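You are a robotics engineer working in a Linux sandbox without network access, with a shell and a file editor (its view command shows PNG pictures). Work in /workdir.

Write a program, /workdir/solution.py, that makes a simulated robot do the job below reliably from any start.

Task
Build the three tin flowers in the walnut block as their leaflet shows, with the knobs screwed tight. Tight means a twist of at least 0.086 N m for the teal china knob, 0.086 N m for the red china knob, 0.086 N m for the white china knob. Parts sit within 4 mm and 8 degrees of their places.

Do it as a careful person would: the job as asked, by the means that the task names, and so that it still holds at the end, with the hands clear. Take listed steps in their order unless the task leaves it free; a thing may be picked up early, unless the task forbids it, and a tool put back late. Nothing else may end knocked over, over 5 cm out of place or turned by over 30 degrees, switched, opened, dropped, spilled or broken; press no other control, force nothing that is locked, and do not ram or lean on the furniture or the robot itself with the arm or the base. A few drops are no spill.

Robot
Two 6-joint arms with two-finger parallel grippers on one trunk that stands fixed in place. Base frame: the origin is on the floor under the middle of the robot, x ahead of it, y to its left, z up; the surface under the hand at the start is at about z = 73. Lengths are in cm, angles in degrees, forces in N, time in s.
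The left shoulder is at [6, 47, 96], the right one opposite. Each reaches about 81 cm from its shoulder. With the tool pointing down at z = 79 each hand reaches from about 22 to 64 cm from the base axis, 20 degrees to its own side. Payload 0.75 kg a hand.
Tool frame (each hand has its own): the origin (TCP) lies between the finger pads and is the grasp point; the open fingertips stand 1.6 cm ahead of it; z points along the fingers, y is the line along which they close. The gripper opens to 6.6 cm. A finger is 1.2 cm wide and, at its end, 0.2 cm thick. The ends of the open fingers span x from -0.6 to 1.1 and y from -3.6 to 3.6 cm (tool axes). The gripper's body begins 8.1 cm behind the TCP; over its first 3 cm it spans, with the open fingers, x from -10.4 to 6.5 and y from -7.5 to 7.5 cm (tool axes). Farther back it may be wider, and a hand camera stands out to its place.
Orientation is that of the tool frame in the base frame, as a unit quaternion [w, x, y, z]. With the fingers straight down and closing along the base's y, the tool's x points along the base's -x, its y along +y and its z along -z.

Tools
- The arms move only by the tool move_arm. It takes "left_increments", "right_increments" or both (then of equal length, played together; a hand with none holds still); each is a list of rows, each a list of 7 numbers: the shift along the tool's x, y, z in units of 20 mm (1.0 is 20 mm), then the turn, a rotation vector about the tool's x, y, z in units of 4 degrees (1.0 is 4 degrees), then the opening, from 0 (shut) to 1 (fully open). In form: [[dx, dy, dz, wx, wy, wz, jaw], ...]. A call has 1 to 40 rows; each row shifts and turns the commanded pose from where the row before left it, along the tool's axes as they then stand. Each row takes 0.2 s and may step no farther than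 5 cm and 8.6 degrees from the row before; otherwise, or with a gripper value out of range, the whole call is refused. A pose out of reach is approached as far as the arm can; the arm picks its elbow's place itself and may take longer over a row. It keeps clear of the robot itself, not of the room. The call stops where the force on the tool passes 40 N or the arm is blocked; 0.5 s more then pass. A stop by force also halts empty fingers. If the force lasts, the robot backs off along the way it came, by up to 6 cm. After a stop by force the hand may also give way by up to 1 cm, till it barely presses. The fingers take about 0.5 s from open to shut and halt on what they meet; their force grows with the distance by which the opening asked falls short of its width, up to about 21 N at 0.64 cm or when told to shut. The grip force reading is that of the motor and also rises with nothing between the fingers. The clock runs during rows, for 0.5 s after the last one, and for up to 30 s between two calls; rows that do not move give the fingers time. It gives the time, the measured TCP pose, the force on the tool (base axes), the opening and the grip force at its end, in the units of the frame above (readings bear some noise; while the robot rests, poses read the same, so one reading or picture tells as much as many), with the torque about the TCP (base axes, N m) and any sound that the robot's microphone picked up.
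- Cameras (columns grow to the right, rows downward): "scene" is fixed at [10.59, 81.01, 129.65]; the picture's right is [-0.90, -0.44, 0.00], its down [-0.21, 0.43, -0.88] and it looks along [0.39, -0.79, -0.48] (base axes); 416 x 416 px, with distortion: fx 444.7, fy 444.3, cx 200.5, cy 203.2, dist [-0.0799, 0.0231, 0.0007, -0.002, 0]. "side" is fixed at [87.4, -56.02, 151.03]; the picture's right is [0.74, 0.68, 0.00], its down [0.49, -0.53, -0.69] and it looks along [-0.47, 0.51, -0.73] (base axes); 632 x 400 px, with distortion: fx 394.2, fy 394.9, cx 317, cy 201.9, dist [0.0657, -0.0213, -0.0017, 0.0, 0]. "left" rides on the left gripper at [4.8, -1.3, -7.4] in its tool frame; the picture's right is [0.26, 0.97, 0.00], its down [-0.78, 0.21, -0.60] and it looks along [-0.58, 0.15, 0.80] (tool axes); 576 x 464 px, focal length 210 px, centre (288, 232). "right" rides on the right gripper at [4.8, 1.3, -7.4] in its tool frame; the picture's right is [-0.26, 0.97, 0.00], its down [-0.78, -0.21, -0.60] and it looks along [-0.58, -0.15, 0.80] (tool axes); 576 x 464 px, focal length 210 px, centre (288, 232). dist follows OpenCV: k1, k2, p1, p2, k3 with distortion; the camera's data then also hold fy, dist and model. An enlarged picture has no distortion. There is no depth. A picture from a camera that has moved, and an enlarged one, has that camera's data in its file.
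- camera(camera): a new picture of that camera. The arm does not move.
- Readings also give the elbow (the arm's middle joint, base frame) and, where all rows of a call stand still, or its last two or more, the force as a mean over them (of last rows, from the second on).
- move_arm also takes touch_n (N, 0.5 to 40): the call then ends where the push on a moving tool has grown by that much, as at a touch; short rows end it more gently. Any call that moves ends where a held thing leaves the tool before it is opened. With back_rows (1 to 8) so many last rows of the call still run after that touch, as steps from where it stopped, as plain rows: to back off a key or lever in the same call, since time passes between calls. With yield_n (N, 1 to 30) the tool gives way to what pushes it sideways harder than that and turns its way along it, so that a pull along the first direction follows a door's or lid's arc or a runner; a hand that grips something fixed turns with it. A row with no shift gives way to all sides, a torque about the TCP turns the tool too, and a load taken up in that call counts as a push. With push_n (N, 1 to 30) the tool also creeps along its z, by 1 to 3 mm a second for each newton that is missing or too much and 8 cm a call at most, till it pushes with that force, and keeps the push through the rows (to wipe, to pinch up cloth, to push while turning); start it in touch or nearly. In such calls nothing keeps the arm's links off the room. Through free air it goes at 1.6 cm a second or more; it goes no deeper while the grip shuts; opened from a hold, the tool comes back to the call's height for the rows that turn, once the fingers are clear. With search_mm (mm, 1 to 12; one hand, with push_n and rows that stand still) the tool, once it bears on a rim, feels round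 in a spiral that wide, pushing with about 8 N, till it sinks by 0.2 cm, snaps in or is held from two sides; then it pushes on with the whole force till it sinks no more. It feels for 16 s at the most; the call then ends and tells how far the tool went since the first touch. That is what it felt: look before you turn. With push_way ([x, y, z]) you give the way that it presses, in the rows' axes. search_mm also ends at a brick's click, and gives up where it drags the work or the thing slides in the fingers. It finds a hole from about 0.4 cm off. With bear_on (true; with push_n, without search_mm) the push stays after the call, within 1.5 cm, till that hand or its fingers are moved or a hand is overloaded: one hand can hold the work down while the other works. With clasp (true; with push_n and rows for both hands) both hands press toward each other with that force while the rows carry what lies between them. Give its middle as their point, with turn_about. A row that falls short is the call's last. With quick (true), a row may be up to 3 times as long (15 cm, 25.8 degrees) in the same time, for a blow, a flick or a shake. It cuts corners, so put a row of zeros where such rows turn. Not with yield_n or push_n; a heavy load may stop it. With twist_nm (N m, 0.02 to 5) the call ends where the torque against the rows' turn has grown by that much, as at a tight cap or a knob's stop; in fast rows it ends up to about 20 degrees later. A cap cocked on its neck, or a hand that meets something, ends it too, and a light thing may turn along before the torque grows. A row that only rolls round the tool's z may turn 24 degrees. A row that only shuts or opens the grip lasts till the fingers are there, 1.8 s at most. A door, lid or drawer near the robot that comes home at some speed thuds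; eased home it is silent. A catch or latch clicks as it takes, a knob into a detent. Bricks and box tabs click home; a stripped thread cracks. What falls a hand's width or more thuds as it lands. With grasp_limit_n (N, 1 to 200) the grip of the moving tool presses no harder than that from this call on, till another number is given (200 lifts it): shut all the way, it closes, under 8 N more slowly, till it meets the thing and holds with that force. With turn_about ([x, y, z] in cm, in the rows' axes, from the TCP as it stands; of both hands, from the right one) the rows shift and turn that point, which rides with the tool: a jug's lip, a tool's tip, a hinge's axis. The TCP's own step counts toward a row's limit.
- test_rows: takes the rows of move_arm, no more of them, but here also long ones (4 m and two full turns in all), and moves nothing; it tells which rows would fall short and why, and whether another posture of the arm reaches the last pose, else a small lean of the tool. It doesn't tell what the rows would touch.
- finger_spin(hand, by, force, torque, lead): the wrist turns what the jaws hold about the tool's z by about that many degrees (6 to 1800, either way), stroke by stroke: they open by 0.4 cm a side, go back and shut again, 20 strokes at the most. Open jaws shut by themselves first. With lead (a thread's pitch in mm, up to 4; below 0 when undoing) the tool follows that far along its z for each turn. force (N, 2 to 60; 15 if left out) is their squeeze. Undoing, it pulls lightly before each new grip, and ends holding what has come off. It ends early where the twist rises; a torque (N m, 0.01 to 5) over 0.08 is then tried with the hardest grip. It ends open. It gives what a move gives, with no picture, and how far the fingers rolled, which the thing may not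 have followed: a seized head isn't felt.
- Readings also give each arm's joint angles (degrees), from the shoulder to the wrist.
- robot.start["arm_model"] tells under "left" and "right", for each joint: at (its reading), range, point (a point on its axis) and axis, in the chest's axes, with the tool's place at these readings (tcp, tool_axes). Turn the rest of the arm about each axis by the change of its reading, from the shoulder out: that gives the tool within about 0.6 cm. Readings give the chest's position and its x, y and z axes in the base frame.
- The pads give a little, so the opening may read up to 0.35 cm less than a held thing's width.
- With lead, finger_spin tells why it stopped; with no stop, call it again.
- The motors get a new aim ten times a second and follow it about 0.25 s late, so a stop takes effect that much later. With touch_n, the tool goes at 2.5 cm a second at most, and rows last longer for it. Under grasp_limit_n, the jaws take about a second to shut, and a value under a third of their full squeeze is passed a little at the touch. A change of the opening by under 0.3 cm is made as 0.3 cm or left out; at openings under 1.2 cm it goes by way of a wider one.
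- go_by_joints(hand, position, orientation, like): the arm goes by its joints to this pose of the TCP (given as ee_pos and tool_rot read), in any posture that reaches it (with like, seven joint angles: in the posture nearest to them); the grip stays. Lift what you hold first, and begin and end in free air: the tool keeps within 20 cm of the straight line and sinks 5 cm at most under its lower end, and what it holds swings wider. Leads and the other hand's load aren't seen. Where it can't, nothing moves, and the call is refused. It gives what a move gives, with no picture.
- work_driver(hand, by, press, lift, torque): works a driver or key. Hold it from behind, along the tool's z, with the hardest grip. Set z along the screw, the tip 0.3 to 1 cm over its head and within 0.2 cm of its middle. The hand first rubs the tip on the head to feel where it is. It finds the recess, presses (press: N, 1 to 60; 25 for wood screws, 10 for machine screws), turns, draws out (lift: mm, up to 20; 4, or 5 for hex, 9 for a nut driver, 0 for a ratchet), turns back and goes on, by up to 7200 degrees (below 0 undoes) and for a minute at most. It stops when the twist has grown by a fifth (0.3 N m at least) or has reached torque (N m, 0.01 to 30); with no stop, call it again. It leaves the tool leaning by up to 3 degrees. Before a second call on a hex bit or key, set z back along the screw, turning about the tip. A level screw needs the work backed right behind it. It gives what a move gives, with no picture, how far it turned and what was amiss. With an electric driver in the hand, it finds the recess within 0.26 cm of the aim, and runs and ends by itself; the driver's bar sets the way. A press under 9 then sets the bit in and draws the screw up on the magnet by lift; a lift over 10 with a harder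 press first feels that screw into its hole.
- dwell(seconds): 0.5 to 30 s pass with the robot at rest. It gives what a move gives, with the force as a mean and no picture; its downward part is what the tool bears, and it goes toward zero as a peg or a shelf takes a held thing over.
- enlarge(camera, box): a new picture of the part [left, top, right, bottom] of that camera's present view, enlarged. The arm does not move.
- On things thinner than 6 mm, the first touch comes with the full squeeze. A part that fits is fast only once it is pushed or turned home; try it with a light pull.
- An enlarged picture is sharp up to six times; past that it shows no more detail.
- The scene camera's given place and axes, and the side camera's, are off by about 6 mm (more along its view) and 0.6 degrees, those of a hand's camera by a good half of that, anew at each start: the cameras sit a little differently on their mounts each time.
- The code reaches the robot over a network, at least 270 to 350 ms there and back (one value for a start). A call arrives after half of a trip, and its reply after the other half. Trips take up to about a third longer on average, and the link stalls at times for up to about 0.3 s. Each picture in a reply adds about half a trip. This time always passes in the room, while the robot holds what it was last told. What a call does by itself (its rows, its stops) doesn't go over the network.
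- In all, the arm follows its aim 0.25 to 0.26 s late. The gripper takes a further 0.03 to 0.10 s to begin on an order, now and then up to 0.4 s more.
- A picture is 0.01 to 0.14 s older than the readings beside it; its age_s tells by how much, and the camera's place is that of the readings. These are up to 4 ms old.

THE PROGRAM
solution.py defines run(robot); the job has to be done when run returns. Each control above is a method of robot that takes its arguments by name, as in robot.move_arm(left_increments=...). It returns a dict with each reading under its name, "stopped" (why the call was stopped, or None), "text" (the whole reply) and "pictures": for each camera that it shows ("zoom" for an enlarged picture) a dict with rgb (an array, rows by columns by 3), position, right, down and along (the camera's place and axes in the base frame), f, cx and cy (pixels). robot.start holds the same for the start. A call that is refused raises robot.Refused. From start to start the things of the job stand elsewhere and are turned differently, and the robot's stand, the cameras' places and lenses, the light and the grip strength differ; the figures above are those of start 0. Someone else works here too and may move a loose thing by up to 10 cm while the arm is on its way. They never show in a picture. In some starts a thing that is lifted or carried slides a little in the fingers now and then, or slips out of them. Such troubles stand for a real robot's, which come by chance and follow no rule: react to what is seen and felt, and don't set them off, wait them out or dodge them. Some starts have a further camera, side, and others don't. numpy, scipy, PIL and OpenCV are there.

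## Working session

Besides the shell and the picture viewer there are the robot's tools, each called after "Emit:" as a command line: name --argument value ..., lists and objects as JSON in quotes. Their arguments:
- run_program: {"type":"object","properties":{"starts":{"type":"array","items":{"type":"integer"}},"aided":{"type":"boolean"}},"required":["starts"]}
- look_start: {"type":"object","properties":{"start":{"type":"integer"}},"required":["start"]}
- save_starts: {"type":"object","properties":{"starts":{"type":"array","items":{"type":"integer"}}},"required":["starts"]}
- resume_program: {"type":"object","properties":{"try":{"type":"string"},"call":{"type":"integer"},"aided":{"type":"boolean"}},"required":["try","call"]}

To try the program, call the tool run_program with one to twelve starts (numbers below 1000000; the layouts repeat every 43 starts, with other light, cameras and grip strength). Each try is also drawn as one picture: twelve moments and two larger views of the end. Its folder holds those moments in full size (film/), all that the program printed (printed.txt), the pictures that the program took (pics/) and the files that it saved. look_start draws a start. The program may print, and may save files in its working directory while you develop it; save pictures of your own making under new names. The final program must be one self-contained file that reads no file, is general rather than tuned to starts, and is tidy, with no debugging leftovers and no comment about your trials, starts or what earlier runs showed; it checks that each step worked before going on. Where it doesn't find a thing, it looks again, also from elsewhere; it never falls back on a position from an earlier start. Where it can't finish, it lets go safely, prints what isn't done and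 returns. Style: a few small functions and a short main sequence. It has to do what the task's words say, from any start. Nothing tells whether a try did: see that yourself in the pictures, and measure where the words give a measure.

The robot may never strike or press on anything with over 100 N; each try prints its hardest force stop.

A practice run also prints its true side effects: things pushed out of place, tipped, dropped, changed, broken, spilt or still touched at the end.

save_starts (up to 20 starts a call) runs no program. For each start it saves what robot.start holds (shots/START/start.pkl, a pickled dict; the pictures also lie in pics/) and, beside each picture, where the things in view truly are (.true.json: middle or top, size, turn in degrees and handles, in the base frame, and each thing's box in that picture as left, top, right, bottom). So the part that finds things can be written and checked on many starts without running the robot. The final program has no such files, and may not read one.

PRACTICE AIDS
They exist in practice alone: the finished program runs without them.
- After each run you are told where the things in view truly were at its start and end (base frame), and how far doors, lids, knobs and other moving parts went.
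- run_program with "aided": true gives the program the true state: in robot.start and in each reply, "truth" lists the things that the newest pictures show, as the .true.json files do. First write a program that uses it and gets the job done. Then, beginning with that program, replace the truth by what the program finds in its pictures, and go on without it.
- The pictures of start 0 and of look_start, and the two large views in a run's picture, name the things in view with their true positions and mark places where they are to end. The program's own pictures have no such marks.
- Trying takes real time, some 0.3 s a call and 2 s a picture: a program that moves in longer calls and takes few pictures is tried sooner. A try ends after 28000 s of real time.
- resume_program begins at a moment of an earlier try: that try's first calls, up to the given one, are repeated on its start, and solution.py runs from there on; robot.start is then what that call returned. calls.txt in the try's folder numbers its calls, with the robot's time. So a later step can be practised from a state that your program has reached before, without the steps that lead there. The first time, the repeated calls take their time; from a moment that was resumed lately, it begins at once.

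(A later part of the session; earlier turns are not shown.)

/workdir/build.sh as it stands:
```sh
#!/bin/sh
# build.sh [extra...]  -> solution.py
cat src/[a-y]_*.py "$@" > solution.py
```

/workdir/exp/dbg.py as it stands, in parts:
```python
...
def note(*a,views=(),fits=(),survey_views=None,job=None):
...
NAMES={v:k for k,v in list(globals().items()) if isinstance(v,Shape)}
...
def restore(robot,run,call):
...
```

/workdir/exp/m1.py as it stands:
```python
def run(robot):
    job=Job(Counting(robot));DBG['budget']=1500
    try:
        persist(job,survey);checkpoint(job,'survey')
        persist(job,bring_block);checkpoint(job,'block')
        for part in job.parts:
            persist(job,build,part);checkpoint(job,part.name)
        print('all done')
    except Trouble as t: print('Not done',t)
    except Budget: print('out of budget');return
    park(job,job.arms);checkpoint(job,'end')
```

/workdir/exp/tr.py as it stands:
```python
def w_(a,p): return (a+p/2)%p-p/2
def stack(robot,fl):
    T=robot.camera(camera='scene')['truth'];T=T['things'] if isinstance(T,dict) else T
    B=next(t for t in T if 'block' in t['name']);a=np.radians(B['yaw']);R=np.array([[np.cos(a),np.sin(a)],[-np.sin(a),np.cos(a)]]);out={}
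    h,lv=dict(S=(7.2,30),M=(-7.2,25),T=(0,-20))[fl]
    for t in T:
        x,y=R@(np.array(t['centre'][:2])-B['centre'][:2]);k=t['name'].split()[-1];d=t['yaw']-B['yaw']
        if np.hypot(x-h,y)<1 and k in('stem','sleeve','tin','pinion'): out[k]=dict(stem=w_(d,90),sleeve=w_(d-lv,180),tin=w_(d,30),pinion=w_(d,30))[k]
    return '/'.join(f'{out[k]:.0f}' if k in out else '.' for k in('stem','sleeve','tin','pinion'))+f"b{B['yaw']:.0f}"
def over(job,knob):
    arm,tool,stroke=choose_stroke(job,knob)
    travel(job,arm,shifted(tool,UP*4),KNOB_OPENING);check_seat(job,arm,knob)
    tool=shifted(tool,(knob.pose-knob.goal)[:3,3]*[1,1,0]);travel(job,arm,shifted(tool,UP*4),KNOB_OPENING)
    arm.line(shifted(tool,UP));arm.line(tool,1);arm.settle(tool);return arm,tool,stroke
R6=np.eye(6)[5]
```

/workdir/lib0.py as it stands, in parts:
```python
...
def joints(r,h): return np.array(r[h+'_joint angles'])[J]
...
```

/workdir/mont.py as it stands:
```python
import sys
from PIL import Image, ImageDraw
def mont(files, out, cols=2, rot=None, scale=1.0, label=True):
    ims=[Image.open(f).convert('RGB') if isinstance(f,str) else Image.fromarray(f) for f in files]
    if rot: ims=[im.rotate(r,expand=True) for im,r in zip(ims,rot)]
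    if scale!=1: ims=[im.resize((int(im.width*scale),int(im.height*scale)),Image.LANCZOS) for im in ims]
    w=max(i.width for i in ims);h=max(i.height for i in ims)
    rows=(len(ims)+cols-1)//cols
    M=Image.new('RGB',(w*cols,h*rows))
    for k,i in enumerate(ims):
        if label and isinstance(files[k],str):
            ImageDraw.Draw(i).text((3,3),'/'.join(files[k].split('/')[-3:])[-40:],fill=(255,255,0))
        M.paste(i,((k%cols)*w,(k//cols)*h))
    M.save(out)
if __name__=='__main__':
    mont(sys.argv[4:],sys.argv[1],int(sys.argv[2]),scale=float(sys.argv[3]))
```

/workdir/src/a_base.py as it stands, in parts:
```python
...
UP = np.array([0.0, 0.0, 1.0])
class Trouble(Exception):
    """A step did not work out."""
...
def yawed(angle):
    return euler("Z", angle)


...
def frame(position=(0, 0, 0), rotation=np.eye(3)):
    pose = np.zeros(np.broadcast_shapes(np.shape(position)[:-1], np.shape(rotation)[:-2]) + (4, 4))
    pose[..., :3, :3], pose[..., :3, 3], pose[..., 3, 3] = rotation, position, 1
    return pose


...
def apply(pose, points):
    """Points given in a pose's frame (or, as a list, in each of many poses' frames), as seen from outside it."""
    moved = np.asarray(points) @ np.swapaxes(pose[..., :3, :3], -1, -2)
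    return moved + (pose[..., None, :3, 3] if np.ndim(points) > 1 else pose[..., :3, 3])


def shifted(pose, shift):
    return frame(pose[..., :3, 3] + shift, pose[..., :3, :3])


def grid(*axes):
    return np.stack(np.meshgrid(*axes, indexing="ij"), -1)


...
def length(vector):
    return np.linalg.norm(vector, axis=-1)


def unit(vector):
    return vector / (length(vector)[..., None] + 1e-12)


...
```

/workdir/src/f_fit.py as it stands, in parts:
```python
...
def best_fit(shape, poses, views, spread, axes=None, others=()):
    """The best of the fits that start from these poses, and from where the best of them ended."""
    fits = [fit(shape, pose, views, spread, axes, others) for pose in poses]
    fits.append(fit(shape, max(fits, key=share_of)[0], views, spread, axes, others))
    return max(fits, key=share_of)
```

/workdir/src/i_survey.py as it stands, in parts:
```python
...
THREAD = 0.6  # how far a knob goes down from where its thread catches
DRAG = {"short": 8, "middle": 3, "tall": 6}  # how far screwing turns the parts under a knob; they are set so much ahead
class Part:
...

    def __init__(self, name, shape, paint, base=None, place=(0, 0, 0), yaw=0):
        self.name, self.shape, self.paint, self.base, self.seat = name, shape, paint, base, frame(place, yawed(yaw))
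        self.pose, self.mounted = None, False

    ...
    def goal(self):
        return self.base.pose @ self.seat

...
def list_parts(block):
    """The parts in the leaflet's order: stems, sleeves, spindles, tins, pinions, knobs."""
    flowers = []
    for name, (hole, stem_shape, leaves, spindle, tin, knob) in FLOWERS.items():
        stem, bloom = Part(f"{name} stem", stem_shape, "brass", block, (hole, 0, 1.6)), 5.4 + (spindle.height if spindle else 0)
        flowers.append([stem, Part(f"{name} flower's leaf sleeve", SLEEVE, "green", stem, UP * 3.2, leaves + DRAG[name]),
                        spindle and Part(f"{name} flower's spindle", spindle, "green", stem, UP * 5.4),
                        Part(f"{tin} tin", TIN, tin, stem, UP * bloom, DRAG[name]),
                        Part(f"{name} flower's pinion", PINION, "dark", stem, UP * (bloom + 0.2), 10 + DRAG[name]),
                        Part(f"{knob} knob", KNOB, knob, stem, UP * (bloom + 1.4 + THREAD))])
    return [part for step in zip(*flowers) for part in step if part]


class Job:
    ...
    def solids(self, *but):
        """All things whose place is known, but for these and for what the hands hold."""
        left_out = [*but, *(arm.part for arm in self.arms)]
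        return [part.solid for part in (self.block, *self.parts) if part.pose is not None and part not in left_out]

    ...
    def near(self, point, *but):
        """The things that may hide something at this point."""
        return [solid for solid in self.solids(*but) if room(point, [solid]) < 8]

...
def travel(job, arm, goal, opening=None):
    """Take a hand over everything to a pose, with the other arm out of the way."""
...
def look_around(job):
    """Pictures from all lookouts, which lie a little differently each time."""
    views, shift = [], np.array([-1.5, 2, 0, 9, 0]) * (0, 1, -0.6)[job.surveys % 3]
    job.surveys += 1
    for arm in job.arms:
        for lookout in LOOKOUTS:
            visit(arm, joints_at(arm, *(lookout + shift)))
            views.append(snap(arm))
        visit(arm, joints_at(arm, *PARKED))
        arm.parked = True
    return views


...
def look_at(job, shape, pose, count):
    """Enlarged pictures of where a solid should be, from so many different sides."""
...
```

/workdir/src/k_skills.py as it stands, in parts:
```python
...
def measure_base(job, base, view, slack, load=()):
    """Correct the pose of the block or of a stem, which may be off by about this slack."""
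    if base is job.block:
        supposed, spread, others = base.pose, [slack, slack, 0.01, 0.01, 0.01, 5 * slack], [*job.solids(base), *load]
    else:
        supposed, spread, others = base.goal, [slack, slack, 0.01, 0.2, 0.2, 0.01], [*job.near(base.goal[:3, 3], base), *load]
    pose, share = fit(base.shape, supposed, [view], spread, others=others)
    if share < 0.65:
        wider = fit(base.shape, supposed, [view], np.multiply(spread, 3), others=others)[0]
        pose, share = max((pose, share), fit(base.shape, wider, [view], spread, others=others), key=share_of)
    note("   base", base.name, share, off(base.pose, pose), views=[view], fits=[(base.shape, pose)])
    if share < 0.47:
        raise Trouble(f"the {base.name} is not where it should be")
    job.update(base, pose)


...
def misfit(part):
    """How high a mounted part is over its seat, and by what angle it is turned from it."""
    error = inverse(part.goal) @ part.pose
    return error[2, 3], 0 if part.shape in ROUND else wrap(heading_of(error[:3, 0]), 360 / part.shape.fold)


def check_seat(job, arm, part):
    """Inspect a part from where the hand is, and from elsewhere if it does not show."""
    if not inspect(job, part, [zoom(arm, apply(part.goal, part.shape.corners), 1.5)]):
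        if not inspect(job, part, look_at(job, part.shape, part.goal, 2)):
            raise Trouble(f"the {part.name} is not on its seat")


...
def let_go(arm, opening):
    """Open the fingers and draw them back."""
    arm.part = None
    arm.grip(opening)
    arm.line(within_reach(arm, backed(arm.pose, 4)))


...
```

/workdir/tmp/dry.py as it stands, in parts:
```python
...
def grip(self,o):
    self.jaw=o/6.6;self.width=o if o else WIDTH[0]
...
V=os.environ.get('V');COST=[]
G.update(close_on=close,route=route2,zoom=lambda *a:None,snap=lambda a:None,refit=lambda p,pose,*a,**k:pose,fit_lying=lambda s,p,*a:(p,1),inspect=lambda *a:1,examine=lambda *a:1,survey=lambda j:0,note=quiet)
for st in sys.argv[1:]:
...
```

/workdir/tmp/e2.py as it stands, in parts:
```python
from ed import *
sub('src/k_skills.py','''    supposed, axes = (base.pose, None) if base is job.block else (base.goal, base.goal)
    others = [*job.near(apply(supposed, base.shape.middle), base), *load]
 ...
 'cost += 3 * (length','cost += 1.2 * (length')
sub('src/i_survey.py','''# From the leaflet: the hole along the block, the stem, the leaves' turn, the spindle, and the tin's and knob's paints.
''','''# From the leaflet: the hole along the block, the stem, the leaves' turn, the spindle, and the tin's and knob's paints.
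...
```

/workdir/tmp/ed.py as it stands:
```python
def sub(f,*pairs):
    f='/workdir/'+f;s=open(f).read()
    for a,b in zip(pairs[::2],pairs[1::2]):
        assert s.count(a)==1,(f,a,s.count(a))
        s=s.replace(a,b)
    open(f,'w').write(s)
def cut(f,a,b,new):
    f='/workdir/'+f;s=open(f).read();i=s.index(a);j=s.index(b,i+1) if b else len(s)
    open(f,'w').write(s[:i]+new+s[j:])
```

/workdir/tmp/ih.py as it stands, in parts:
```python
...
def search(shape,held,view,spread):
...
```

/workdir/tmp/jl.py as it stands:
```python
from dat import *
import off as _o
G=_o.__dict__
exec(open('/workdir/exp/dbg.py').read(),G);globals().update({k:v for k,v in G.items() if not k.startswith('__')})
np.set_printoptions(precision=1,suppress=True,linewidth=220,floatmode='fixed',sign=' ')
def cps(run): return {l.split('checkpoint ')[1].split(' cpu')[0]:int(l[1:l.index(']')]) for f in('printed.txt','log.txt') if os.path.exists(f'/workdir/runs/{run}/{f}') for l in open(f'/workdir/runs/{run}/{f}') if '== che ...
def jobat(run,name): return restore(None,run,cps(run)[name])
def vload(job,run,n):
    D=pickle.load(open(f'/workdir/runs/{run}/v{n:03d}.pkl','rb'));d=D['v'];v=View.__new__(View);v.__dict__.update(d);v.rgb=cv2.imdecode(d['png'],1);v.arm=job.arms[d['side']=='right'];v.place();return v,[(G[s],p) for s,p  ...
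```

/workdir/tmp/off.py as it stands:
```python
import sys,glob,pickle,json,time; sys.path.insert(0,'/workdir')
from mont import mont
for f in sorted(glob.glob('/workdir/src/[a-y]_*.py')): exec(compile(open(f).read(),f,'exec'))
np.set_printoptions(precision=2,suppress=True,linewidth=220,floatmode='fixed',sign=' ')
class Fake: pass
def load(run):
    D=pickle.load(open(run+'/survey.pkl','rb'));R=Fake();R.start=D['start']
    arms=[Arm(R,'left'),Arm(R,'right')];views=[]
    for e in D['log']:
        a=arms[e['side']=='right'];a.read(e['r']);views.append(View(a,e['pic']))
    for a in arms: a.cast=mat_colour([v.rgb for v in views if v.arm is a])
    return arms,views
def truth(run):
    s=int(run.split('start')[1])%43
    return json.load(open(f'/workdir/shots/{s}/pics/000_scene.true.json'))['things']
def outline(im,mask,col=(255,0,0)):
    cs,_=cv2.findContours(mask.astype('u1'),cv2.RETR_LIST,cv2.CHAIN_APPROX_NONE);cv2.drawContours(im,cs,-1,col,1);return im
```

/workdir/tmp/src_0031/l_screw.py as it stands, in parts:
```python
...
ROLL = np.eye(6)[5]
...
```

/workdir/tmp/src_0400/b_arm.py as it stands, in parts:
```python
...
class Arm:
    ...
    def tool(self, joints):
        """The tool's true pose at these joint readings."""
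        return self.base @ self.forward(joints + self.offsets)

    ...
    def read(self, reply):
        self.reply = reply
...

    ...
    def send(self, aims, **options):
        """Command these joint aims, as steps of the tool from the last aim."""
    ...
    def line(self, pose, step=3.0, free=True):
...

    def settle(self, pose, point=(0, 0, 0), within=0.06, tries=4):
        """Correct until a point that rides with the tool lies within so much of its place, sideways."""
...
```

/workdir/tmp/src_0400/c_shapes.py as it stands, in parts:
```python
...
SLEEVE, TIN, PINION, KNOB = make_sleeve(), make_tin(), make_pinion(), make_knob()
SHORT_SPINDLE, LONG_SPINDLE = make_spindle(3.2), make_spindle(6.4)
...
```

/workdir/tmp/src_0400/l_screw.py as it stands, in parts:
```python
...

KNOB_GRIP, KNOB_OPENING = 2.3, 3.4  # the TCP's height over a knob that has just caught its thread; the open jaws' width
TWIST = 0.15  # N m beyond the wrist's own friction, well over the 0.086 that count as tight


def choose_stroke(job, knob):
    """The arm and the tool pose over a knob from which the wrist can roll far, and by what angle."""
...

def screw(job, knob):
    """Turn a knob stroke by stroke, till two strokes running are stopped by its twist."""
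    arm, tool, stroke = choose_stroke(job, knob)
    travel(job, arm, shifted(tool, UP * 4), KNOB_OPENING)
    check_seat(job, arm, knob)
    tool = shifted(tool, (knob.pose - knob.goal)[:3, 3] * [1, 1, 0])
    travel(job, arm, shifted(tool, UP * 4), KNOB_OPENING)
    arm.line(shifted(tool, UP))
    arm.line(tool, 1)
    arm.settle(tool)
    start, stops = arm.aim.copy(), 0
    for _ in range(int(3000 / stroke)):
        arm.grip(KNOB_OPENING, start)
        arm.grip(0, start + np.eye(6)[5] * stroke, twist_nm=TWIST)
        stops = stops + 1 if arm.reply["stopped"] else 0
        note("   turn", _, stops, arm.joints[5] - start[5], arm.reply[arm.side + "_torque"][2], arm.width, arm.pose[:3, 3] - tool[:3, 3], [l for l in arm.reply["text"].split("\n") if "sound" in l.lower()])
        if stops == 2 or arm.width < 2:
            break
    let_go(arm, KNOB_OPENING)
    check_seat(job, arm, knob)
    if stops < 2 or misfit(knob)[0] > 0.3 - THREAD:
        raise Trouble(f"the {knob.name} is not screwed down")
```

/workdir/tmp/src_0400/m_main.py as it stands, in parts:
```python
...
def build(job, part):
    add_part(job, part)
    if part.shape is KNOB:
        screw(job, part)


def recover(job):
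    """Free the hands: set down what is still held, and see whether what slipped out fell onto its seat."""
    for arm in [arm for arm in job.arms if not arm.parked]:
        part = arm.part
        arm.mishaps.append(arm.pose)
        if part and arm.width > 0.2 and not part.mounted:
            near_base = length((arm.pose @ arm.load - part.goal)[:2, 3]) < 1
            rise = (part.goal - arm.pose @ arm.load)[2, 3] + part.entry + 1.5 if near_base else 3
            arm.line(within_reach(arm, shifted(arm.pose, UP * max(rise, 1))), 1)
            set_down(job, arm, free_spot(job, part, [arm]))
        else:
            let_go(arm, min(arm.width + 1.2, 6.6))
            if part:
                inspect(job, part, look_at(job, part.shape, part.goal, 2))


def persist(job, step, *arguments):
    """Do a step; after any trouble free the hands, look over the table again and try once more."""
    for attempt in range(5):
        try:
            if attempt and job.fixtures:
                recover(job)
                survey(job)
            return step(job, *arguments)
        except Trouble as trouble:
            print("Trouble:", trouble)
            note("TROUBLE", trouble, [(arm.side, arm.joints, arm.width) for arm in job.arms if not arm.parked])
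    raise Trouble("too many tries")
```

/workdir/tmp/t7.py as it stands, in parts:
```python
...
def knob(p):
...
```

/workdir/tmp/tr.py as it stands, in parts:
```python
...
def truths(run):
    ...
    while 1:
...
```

```bash
cd /workdir/tmp; cat en2.py
```

```text
from jl import *
from tr import truths
import re
np.set_printoptions(precision=2,suppress=True,linewidth=220,floatmode='fixed',sign=' ')
rows=[]
for run in sys.argv[1:]:
    L=open(f'/workdir/runs/{run}/log.txt').read().split('\n');TT=dict(truths(run))
    for i,l in enumerate(L):
        if ' engage ' in l and 'stem' in L[i-1]:
            n=int(L[i-1][1:L[i-1].index(']')]);a,b=[pickle.load(open(f"/workdir/runs/{run}/v{int(x.split('#')[1]):03d}.pkl",'rb')) for x in L[i-2:i]]
            (s,P),(s2,Q)=a['fits'][0],b['fits'][0];T=TT[n]
            key=dict(SLEEVE='sleeve',TIN='tin',PINION='pinion',KNOB='knob',SHORT_SPINDLE='short green',LONG_SPINDLE='long green')[s]
            st=[t for t in T if t['name']==s2.lower().replace('_',' ')]
            if not st: continue
            st=st[0];e=apply(P,G[s].middle)-apply(Q,G[s2].middle)
            c=[np.array(t['centre'])-st['centre'] for t in T if key in t['name']]
            if not c: continue
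            d=min(c,key=lambda d:length(d-e))
            if length(d-e)>1: continue
            tip=apply(Q,UP*G[s2].height)-apply(Q,G[s2].middle);foot=P[:3,3]-apply(P,G[s].middle)
            f=-unit(a['tool'][:3,0]*[1,1,0]);R=np.array([f,np.cross(UP,f),UP]);lean=np.degrees(np.arcsin(-a['tool'][2,0]))
            rows.append((run,s,lean,R@(e-d),R@(e-d+(foot-tip)*[1,1,0]),' home ' in L[i+1],a['v']['side'],st['tilt']))
for s in sorted({r[1] for r in rows}):
    for lo,hi in((-60,-10),(-10,10),(10,25),(25,60)):
        x=np.array([np.r_[r[3],r[4][:2]] for r in rows if r[1]==s and lo<=r[2]<hi and r[7]==0])
        if len(x): print(s,lo,hi,len(x),x.mean(0),x.std(0))
for r in rows:
    if not r[5]: print(r[0],r[1],round(r[2]),r[3],r[4][:2],r[6],r[7])
```

```bash
cd /workdir/tmp; export OMP_NUM_THREADS=1; cat > mb.py <<'EOF'
from jl import *
from tr import truths
import re
np.set_printoptions(precision=2,suppress=True,linewidth=220,floatmode='fixed',sign=' ')
rows=[];last=[0]
def nt(*a,views=(),fits=()): last[0]=(a[2],fits[0][1])
G['note']=nt
for run in sys.argv[1:]:
    L=open(f'/workdir/runs/{run}/log.txt').read().split('\n');TT=dict(truths(run));cp=None
    for i,l in enumerate(L):
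        if '== checkpoint' in l: cp=int(l[1:l.index(']')])
        if ' engage ' in l and 'stem' in L[i-1] and 'block' not in L[i-1]:
            job=restore(None,run,cp);n=int(L[i-1][1:L[i-1].index(']')])
            (v,[(s,P)]),(v,[(s2,Q)])=[vload(job,run,int(x.split('#')[1])) for x in L[i-2:i]]
            stem=next(p for p in job.parts if p.shape is s2)
            try: measure_base(job,stem,v,.15,[(s,P)])
            except Trouble as e: print(run,n,e,last[0][0]);continue
            T=TT[n];key=dict(SLEEVE='sleeve',TIN='tin',PINION='pinion',KNOB='knob',SHORT_SPINDLE='short green',LONG_SPINDLE='long green')[NAMES[s]]
            st=[t for t in T if t['name']==NAMES[s2].lower().replace('_',' ')]
            if not st: continue
            st=st[0];c=[np.array(t['centre'])-st['centre'] for t in T if key in t['name']]
            if not c: continue
            f=-unit(v.tool[:3,0]*[1,1,0]);R=np.array([f,np.cross(UP,f),UP]);r=[]
            for q in(Q,stem.pose):
                e=apply(P,s.middle)-apply(q,UP*s2.height)+UP*s2.height/2;d=min(c,key=lambda d:length(d-e));r+=list(R@(e-d))
            if length(r[:3])<1: rows.append(r+[float(re.search(r' (\d\.\d\d) d',L[i-1])[1]),last[0][0]])
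rows=np.array(rows);print(len(rows),rows.mean(0),rows.std(0),np.abs(rows).max(0),rows.min(0),sep='\n')
EOF
python mb.py 027_start{2,4,6,8,9,12,14,19,20}
```

```text
027_start4 839 the tall stem is not where it should be 0.3850384728767881
128
[ 0.01 -0.01  0.01 -0.00 -0.00  0.03  0.73  0.75]
[ 0.10  0.06  0.09  0.05  0.04  0.08  0.09  0.06]
[ 0.46  0.29  0.37  0.13  0.11  0.42  0.86  0.87]
[-0.41 -0.29 -0.37 -0.13 -0.11 -0.26  0.36  0.58]
```

```bash
cd /workdir; grep -B6 -A3 "^\[839\]" runs/027_start4/log.txt | cut -c1-160; sed -n '/checkpoint white knob/,$p' runs/027_start19/log.txt | head -32 | cut -c1-170; python mont.py tmp/m.png 3 0.75 runs/027_start4/v$(grep "^\[839\].*stem" runs/027_start4/log.txt | sed 's/.*#//').jpg runs/027_start19/v101.jpg runs/027_start19/v109.jpg
```

```text
[828] pick red knob right [ -0.4  -39.61  -1.21] tilt 0.02 lean 0.00 az 120 
[831]    seen 0.86 d[-0.03 -0.   -0.  ] r[ 0.   0.  -0.1]  #106
[833]    at [ 0.02 -0.05 -0.04] 
[835]    width 2.49 
[837]    refit red knob 0.82 d[ 0.05 -0.    0.03] r[0.  0.1 0.4]  #107
[837]    seat 0.00 release 0.00 heading 165.88 
[839]    refit red knob 0.83 d[-0.01 -0.03  0.01] r[ 0.1  0.1 -0.4]  #108
[839]    refit tall stem 0.79 d[-0.  0.  0.] r[-0.4  0.5 -0. ]  #109
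[845]    engage [0.05 0.   0.49] [ 0.07  0.01 -0.52] (3.80 7.30 4.50) 2.49 
[846]    home [ 0.06 -0.02  0.08] (-1.60 -4.10 -1.90) 2.49 [  59.38   34.74   65.76    0.14   78.31 -106.05] 
[849]    sits red knob 0.88 (0.05 0)  #110
[928] == checkpoint white knob cpu 162 t 1876.7 
[928] fetch teal knob ((left True inf) (right True 0.09)) (0.00 0.05) 
[928] pick teal knob right [ -8.21 -20.84  -0.03] tilt 0.02 lean -7.50 az 135 
[930]    seen 0.87 d[ 0.05  0.   -0.  ] r[ 0.  -0.  -0.2]  #96
[936]    at [0.09 0.04 0.06] 
[938]    width 2.48 
[940]    refit teal knob 0.83 d[ 0.08  0.1  -0.01] r[-0.1 -0.1  0. ]  #97
[940]    seat 0.07 release 0.00 heading -59.14 
[942]    refit teal knob 0.84 d[-0.03 -0.05 -0.01] r[-0.  -0.   0.3]  #98
[942]    refit middle stem 0.75 d[ 0.  0. -0.] r[ 0.1  0.1 -0. ]  #99
[949]    engage [-0.03 -0.01  0.48] [-0.11  0.11 -0.22] (-5.70 -7.60 -0.60) 2.48 
[952]    refit teal knob 0.87 d[ 0.01  0.03 -0.01] r[-0.1  0.   0.3]  #100
[952]    refit middle stem 0.43 d[-0.01  0.    0.  ] r[-2.6  0.  -0. ]  #101
[958] TROUBLE the hand does not get to its place ((right [ 57.15  52.17  35.87  10.73  89.78 115.39] 2.48)) 
[959] set down teal knob [ -7.8 -21.6   0. ] 0.00 0.04 
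[1063] surveyed block [-10.44  -2.66  -0.01] -89.09 missing () tilted () 
[1063] fetch teal knob ((left True inf) (right True 0.07)) (0.00 0.03) 
[1063] pick teal knob right [ -7.94 -21.71  -0.02] tilt 0.02 lean -7.50 az 240 
[1065]    seen 0.87 d[ 0.04  0.01 -0.  ] r[0.  0.  0.1]  #102
[1067]    at [-0.03 -0.04 -0.12] 
[1069]    width 2.48 
[1071]    refit teal knob 0.87 d[-0.09 -0.06  0.01] r[-0.1  0.1 -0.3]  #103
[1071]    seat 0.28 release 0.00 heading -103.99 
[1073]    refit teal knob 0.80 d[ 0.03  0.02 -0.17] r[ 1.1 -1.1 -3.4]  #104
[1073]    refit middle stem 0.30 d[-0. -0. -0.] r[-0.6 -0.3  0. ]  #105
[1073] TROUBLE the middle stem is not where it should be ((right [ 57.85  35.67  63.21   6.91  76.06 159.18] 2.48)) 
[1074] set down teal knob [ -7.8 -21.6   0. ] 0.00 0.03 
[1181] surveyed block [-10.43  -2.69  -0.  ] -89.09 missing () tilted () 
[1181] fetch teal knob ((left True inf) (right True 0.07)) (0.00 0.03) 
[1181] pick teal knob right [ -8.12 -21.61  -0.  ] tilt 0.01 lean -7.50 az 0 
[1183]    seen 0.87 d[ 0.08  0.01 -0.01] r[-0.   0.  -0.2]  #106
[1186]    at [-0.01  0.03  0.04] 
```

View /workdir/tmp/m.png

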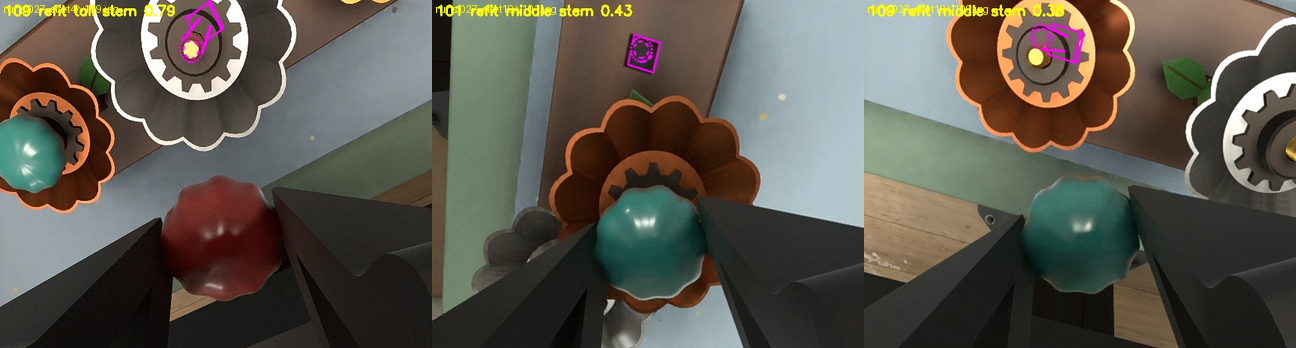

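```bash
cd /workdir/tmp; export OMP_NUM_THREADS=1; cat > e3.py <<'EOF'
from ed import *
cut('src/k_skills.py','    if base is job.block:\n        supposed','    note("   base"','''    if base is job.block:
        starts, spread, others = [base.pose], [slack, slack, 0.01, 0.01, 0.01, 5 * slack], job.solids(base)
    else:
        starts, spread, others = [base.pose, base.goal], [slack, slack, 0.01, 0.2, 0.2, 0.01], job.near(base.goal[:3, 3], base)
    pose, share = best_fit(base.shape, starts, [view], spread, others=[*others, *load])
    if share < 0.65:
        starts = shifted(starts[-1], grid(*[np.array([-2.5, 0, 2.5]) * slack] * 2, [0]).reshape(-1, 3))
        pose, share = best_fit(base.shape, [pose, *starts], [view], spread, others=[*others, *load])
''')
EOF
python e3.py; sed -i 's/^            try: measure_base/            old=stem.pose\n            try: measure_base/; s/^            T=TT\[n\];key/            if length((stem.pose-stem.goal)[:2,3])>.35 or last[0][0]<.62: print(run,n,stem.name,last[0][0],off(stem.goal,stem.pose),off(Q,stem.pose))\n            T=TT[n];key/' mb.py; python mb.py 027_start{2,4,6,8,9,12,14,19,20}
```

```text
027_start6 578 tall stem 0.6121472502515204 d[ 0.04 -0.15 -0.00] r[-0.00 -0.00  0.00] d[ 0.05 -0.19 -0.11] r[ 0.00 -0.70  0.00]
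027_start8 809 middle stem 0.5795256376764866 d[ 0.09 -0.01  0.00] r[-0.00  0.00  0.00] d[ 0.05 -0.02 -0.08] r[-0.10 -0.10 -0.00]
128
[ 0.01 -0.01  0.01  0.00 -0.00  0.02  0.73  0.75]
[ 0.10  0.06  0.09  0.05  0.04  0.08  0.09  0.06]
[ 0.46  0.29  0.37  0.13  0.11  0.31  0.86  0.88]
[-0.41 -0.29 -0.37 -0.13 -0.11 -0.26  0.36  0.58]
```

```bash
cd /workdir/tmp; export OMP_NUM_THREADS=1; cat > e4.py <<'EOF'
from ed import *
sub('src/l_screw.py','= 2.3, 3.4','= 2.2, 3.4','count as tight\n','count as tight\nROLL = np.eye(6)[5]  # of the joints, the one that rolls the tool\n')
cut('src/l_screw.py','def screw(',None,'''def straddle(job, arm, knob, tool):
    """Look just where a knob is, and lower the open jaws around it; gives the tool pose so corrected."""
    travel(job, arm, shifted(tool, UP * 4), KNOB_OPENING)
    check_seat(job, arm, knob)
    tool = shifted(tool, (knob.pose - knob.goal)[:3, 3] * [1, 1, 0])
    travel(job, arm, shifted(tool, UP * 4), KNOB_OPENING)
    arm.line(shifted(tool, UP))
    arm.line(tool, 1)
    arm.settle(tool)
    return tool


def screw(job, knob):
    """Turn a knob stroke by stroke, till two strokes running are stopped by its twist."""
    arm, tool, stroke = choose_stroke(job, knob)
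    tool, stops = straddle(job, arm, knob, tool), 0
    for _ in range(int(3000 / stroke)):
        start = arm.aim.copy()
        arm.grip(0, start + ROLL * stroke, twist_nm=TWIST)
        stops = stops + 1 if arm.reply["stopped"] else 0
        note("   turn", _, stops, arm.joints[5] - start[5], arm.reply[arm.side + "_torque"][2], arm.width, arm.pose[:3, 3] - tool[:3, 3])
        if stops == 2 or arm.width < 2:
            break
        arm.grip(KNOB_OPENING, start)
        arm.settle(tool, within=0.13)
    let_go(arm, KNOB_OPENING)
    check_seat(job, arm, knob)
    if stops < 2 or misfit(knob)[0] > 0.3 - THREAD:
        raise Trouble(f"the {knob.name} is not screwed down")


def turned_by(job, knob):
    """The angles by which the leaves and the tin under a knob are turned from where the leaflet has them."""
    parts, angles = [part for part in job.parts if part.base is knob.base and part.shape in (SLEEVE, TIN)], []
    for part in parts:
        views, others = look_at(job, *part.solid, 2 if part.shape is SLEEVE else 1), job.near(part.goal[:3, 3], part)
        starts = part.pose @ frame(rotation=yawed(np.array([0, -part.lead, -2 * part.lead])))
        part.pose, share = best_fit(part.shape, starts, views, [0.1, 0.1, 0.1, 1, 1, 4], others=others)
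        angles.append(misfit(part)[1] + part.lead)
        note("   turned", part.name, share, angles[-1], views=views, fits=[part.solid])
    return np.array(angles)


def square_up(job, knob):
    """Turn a finished flower by its knob, within the play of its stem, till its parts stand as they should."""
    angles = turned_by(job, knob)
    if np.abs(angles).max() > 4.5:
        arm, tool, stroke = choose_stroke(job, knob)
        straddle(job, arm, knob, tool @ frame(rotation=yawed(stroke / 2)))
        arm.grip(0)
        arm.send([arm.aim + ROLL * np.clip((angles.min() + angles.max()) / 2, -5, 5) * 1.2], twist_nm=TWIST / 2)
        let_go(arm, KNOB_OPENING)
        if np.abs(turned_by(job, knob)).max() > 8:
            print(f"Not done: the parts under the {knob.name} are turned too far")
''')
sub('src/i_survey.py','''place=(0, 0, 0), yaw=0):
        self.name, self.shape, self.paint, self.base, self.seat = name, shape, paint, base, frame(place, yawed(yaw))
''','''place=(0, 0, 0), yaw=0, lead=0):
        self.name, self.shape, self.paint, self.base = name, shape, paint, base
        self.seat, self.lead = frame(place, yawed(yaw + lead)), lead
''','leaves + DRAG[name])','leaves, LEADS[name])','UP * bloom, DRAG[name])','UP * bloom, 0, LEADS[name])','10 + DRAG[name])','10, LEADS[name])','DRAG = ','LEADS = ')
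sub('src/m_main.py','''        screw(job, part)
''','''        screw(job, part)
        square_up(job, part)
''','''    for attempt in range(5):
''','''    for arm in job.arms:
        arm.mishaps.clear()
    for attempt in range(5):
''','arm.mishaps.append(arm.pose)','arm.mishaps += [arm.pose] * 2')
EOF
python e4.py; sed -i 's/refit=lambda p,pose,\*a,\*\*k:pose,/measure_load=lambda *a:0,measure_base=lambda *a:0,pinch_holes=lambda a,t:(a.line(t),1),/' dry.py; (python dry.py 0 1 4 6 7 > d1.txt &  python dry.py 8 9 12 15 20 > d2.txt; wait); cat d1.txt d2.txt | cut -c1-200
```

```text
== 0 [] [("middle flower's spindle", 90), ("tall flower's spindle", 90), ('brass tin', 37)]
  set down white knob [  6.60 -19.20   0.00] 0.00 0.00
  set down teal knob [-11.40 -21.60   0.00] 0.00 0.00
  drag left 7 8 (0 1 1)
  set down short flower's leaf sleeve [ 0.60  1.20  0.00] 0.00 0.19
0.4 0.0 0.1 0.2 0.0 2.6^1.4 2.2 2.2 1.7 0.1 0.0 1.3 1.6 1.6 0.0 0.1 0.0 r60 l150 r150 81s
== 1 [] [('brass tin', 37)]
  set down red knob [-11.40 -22.80   0.00] 0.00 0.00
  drag right 6 7 (1 0 1)
  set down middle flower's leaf sleeve [ 0.60  1.20  0.00] 0.00 0.35
0.0 0.5 0.4 0.0 0.2 0.8 0.8 0.4 0.7 0.0 0.0 1.8 1.3 1.4 0.7 0.0 0.0 l60 r150 r150 68s
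== 4 [] [("tall flower's pinion", 44)]
  set down middle flower's leaf sleeve [-11.40  16.80   0.00] 0.00 0.00
  set down middle flower's spindle [ 1.80 42.00 -1.20] 0.00 0.00
  set down white knob [-5.40 20.40  0.00] 0.00 0.00
  set down teal knob [ -9.00 -21.60   0.00] 0.00 0.00
  drag left 5 6 (0 1 1)
  set down short flower's leaf sleeve [ 4.20  1.20  0.00] 0.00 0.24
  set down white knob [ 4.20  1.20  0.00] 0.00 1.09
0.5 0.0 0.3 0.2 0.0 2.6^1.4 0.0 0.2 0.0 0.3 0.0 1.3 2.0 3.3 0.4 0.1 0.0 r60 l150 r150 94s
== 6 [] [('silver tin', 29), ("tall flower's pinion", 53)]
  set down tall flower's leaf sleeve [-6.60 16.80  0.00] 0.00 0.00
  set down short flower's pinion [  1.80 -20.40   0.00] 0.00 0.05
  drag left 5 6 (0 1 1)
  set down short flower's leaf sleeve [ 4.20  1.20  0.00] 0.00 0.09
0.4 0.0 0.2 0.2 0.0 2.6^1.4 0.0 0.4 0.0 0.1 0.2 1.3 1.6 4.4^1.1 0.0 0.1 0.4 r60 l150 r150 70s
== 7 [] [("short flower's leaf sleeve", 90)]
  set down tall flower's leaf sleeve [-6.60 42.00 -1.20] 0.00 0.00
  set down middle flower's spindle [  1.80 -42.00  -1.20] 0.00 0.05
  set down red knob [-10.20 -21.60   0.00] 0.00 0.00
  drag right 13 14 (0 1 1)
  set down middle flower's leaf sleeve [  0.60  10.80   0.00] 0.00 0.19
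0.7 0.5 0.2 0.0 0.2 2.2 0.0 0.2 0.2 0.0 0.0 2.1 1.4 1.3 1.3 0.0 0.0 l60 r150 r150 75s
== 8 [] [("tall flower's pinion", 44), ('teal knob', 91)]
  set down middle flower's spindle [-11.40 -14.40   0.00] 0.00 0.00
  set down red knob [  1.80 -18.00   0.00] 0.00 0.00
  drag right 7 8 (0 1 1)
1.1 0.2 0.4 1.9 0.2 1.7 0.3 0.8 0.3 0.2 0.0 1.3 1.6 1.3 0.0 1.7 0.0 r60 l150 r150 63s
== 9 [] [("middle flower's spindle", 90)]
  set down tall flower's leaf sleeve [-11.40  16.80   0.00] 0.00 0.00
  set down brass tin [ -3.00 -21.60   0.00] 0.00 0.00
  set down middle flower's pinion [  6.60 -25.20   0.00] 0.00 0.05
  set down tall flower's pinion [ 10.20 -32.40   0.00] 0.00 0.05
  set down red knob [ -6.60 -42.00  -1.20] 0.00 0.00
  drag left 7 8 (0 1 1)
  set down short flower's leaf sleeve [ 0.60 -0.00  0.00] 0.00 0.19
  set down middle flower's spindle [12.60 42.00 -1.20] -90.00 11.34
0.4 0.0 0.1 0.2 0.0 2.6^1.4 1.7 0.4 0.0 0.3 0.0 1.3 1.6 1.6 0.0 0.7 0.0 r60 l150 r150 96s
== 12 [] [("short flower's leaf sleeve", 89)]
  set down tall flower's leaf sleeve [-11.40  20.40   0.00] 0.00 0.00
  set down tall flower's spindle [-6.60 27.60  0.00] 0.00 0.00
  set down silver tin [-10.20 -16.80   0.00] 0.00 0.00
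  drag left 5 6 (0 1 1)
  set down short flower's leaf sleeve [ 4.20  4.80  0.00] 0.00 0.23
0.4 0.0 0.0 0.2 0.0 2.7 0.2 0.2 0.0 0.1 0.0 1.3 1.6 1.4 0.0 0.1 0.0 r60 l150 r150 87s
== 15 [] []
  set down tall flower's spindle [-6.60 42.00 -1.20] 0.00 0.00
  set down middle flower's pinion [  5.40 -30.00   0.00] 0.00 0.05
  set down tall flower's pinion [ -9.00 -42.00  -1.20] 0.00 0.05
  drag right 7 8 (1 1 1)
0.8 0.0 0.2 1.9 0.0 5.3^2.8 0.0 0.4 0.0 0.3 0.0 1.3 2.4 2.7 0.1 0.6 0.0 r60 l150 r150 61s
== 20 [] [("short flower's leaf sleeve", 15), ("tall flower's pinion", 50)]
  set down middle flower's leaf sleeve [-9.00 20.40  0.00] 0.00 0.00
  set down middle flower's spindle [-9.00 28.80  0.00] 0.00 0.00
  drag right 11 12 (0 0 0)
  set down middle flower's leaf sleeve [ 0.60  4.80  0.00] 0.00 0.19
0.2 0.4 0.2 0.0 0.2 0.8 0.8 0.2 0.2 0.0 0.0 1.9 1.4 1.4 1.0 0.0 0.0 l60 r150 r150 69s
```

```bash
cd /workdir; ./build.sh exp/dbg.py exp/m1.py; python -c "import ast;ast.parse(open('solution.py').read())"; cp -r src tmp/src_030
```

```text
(no output)
```

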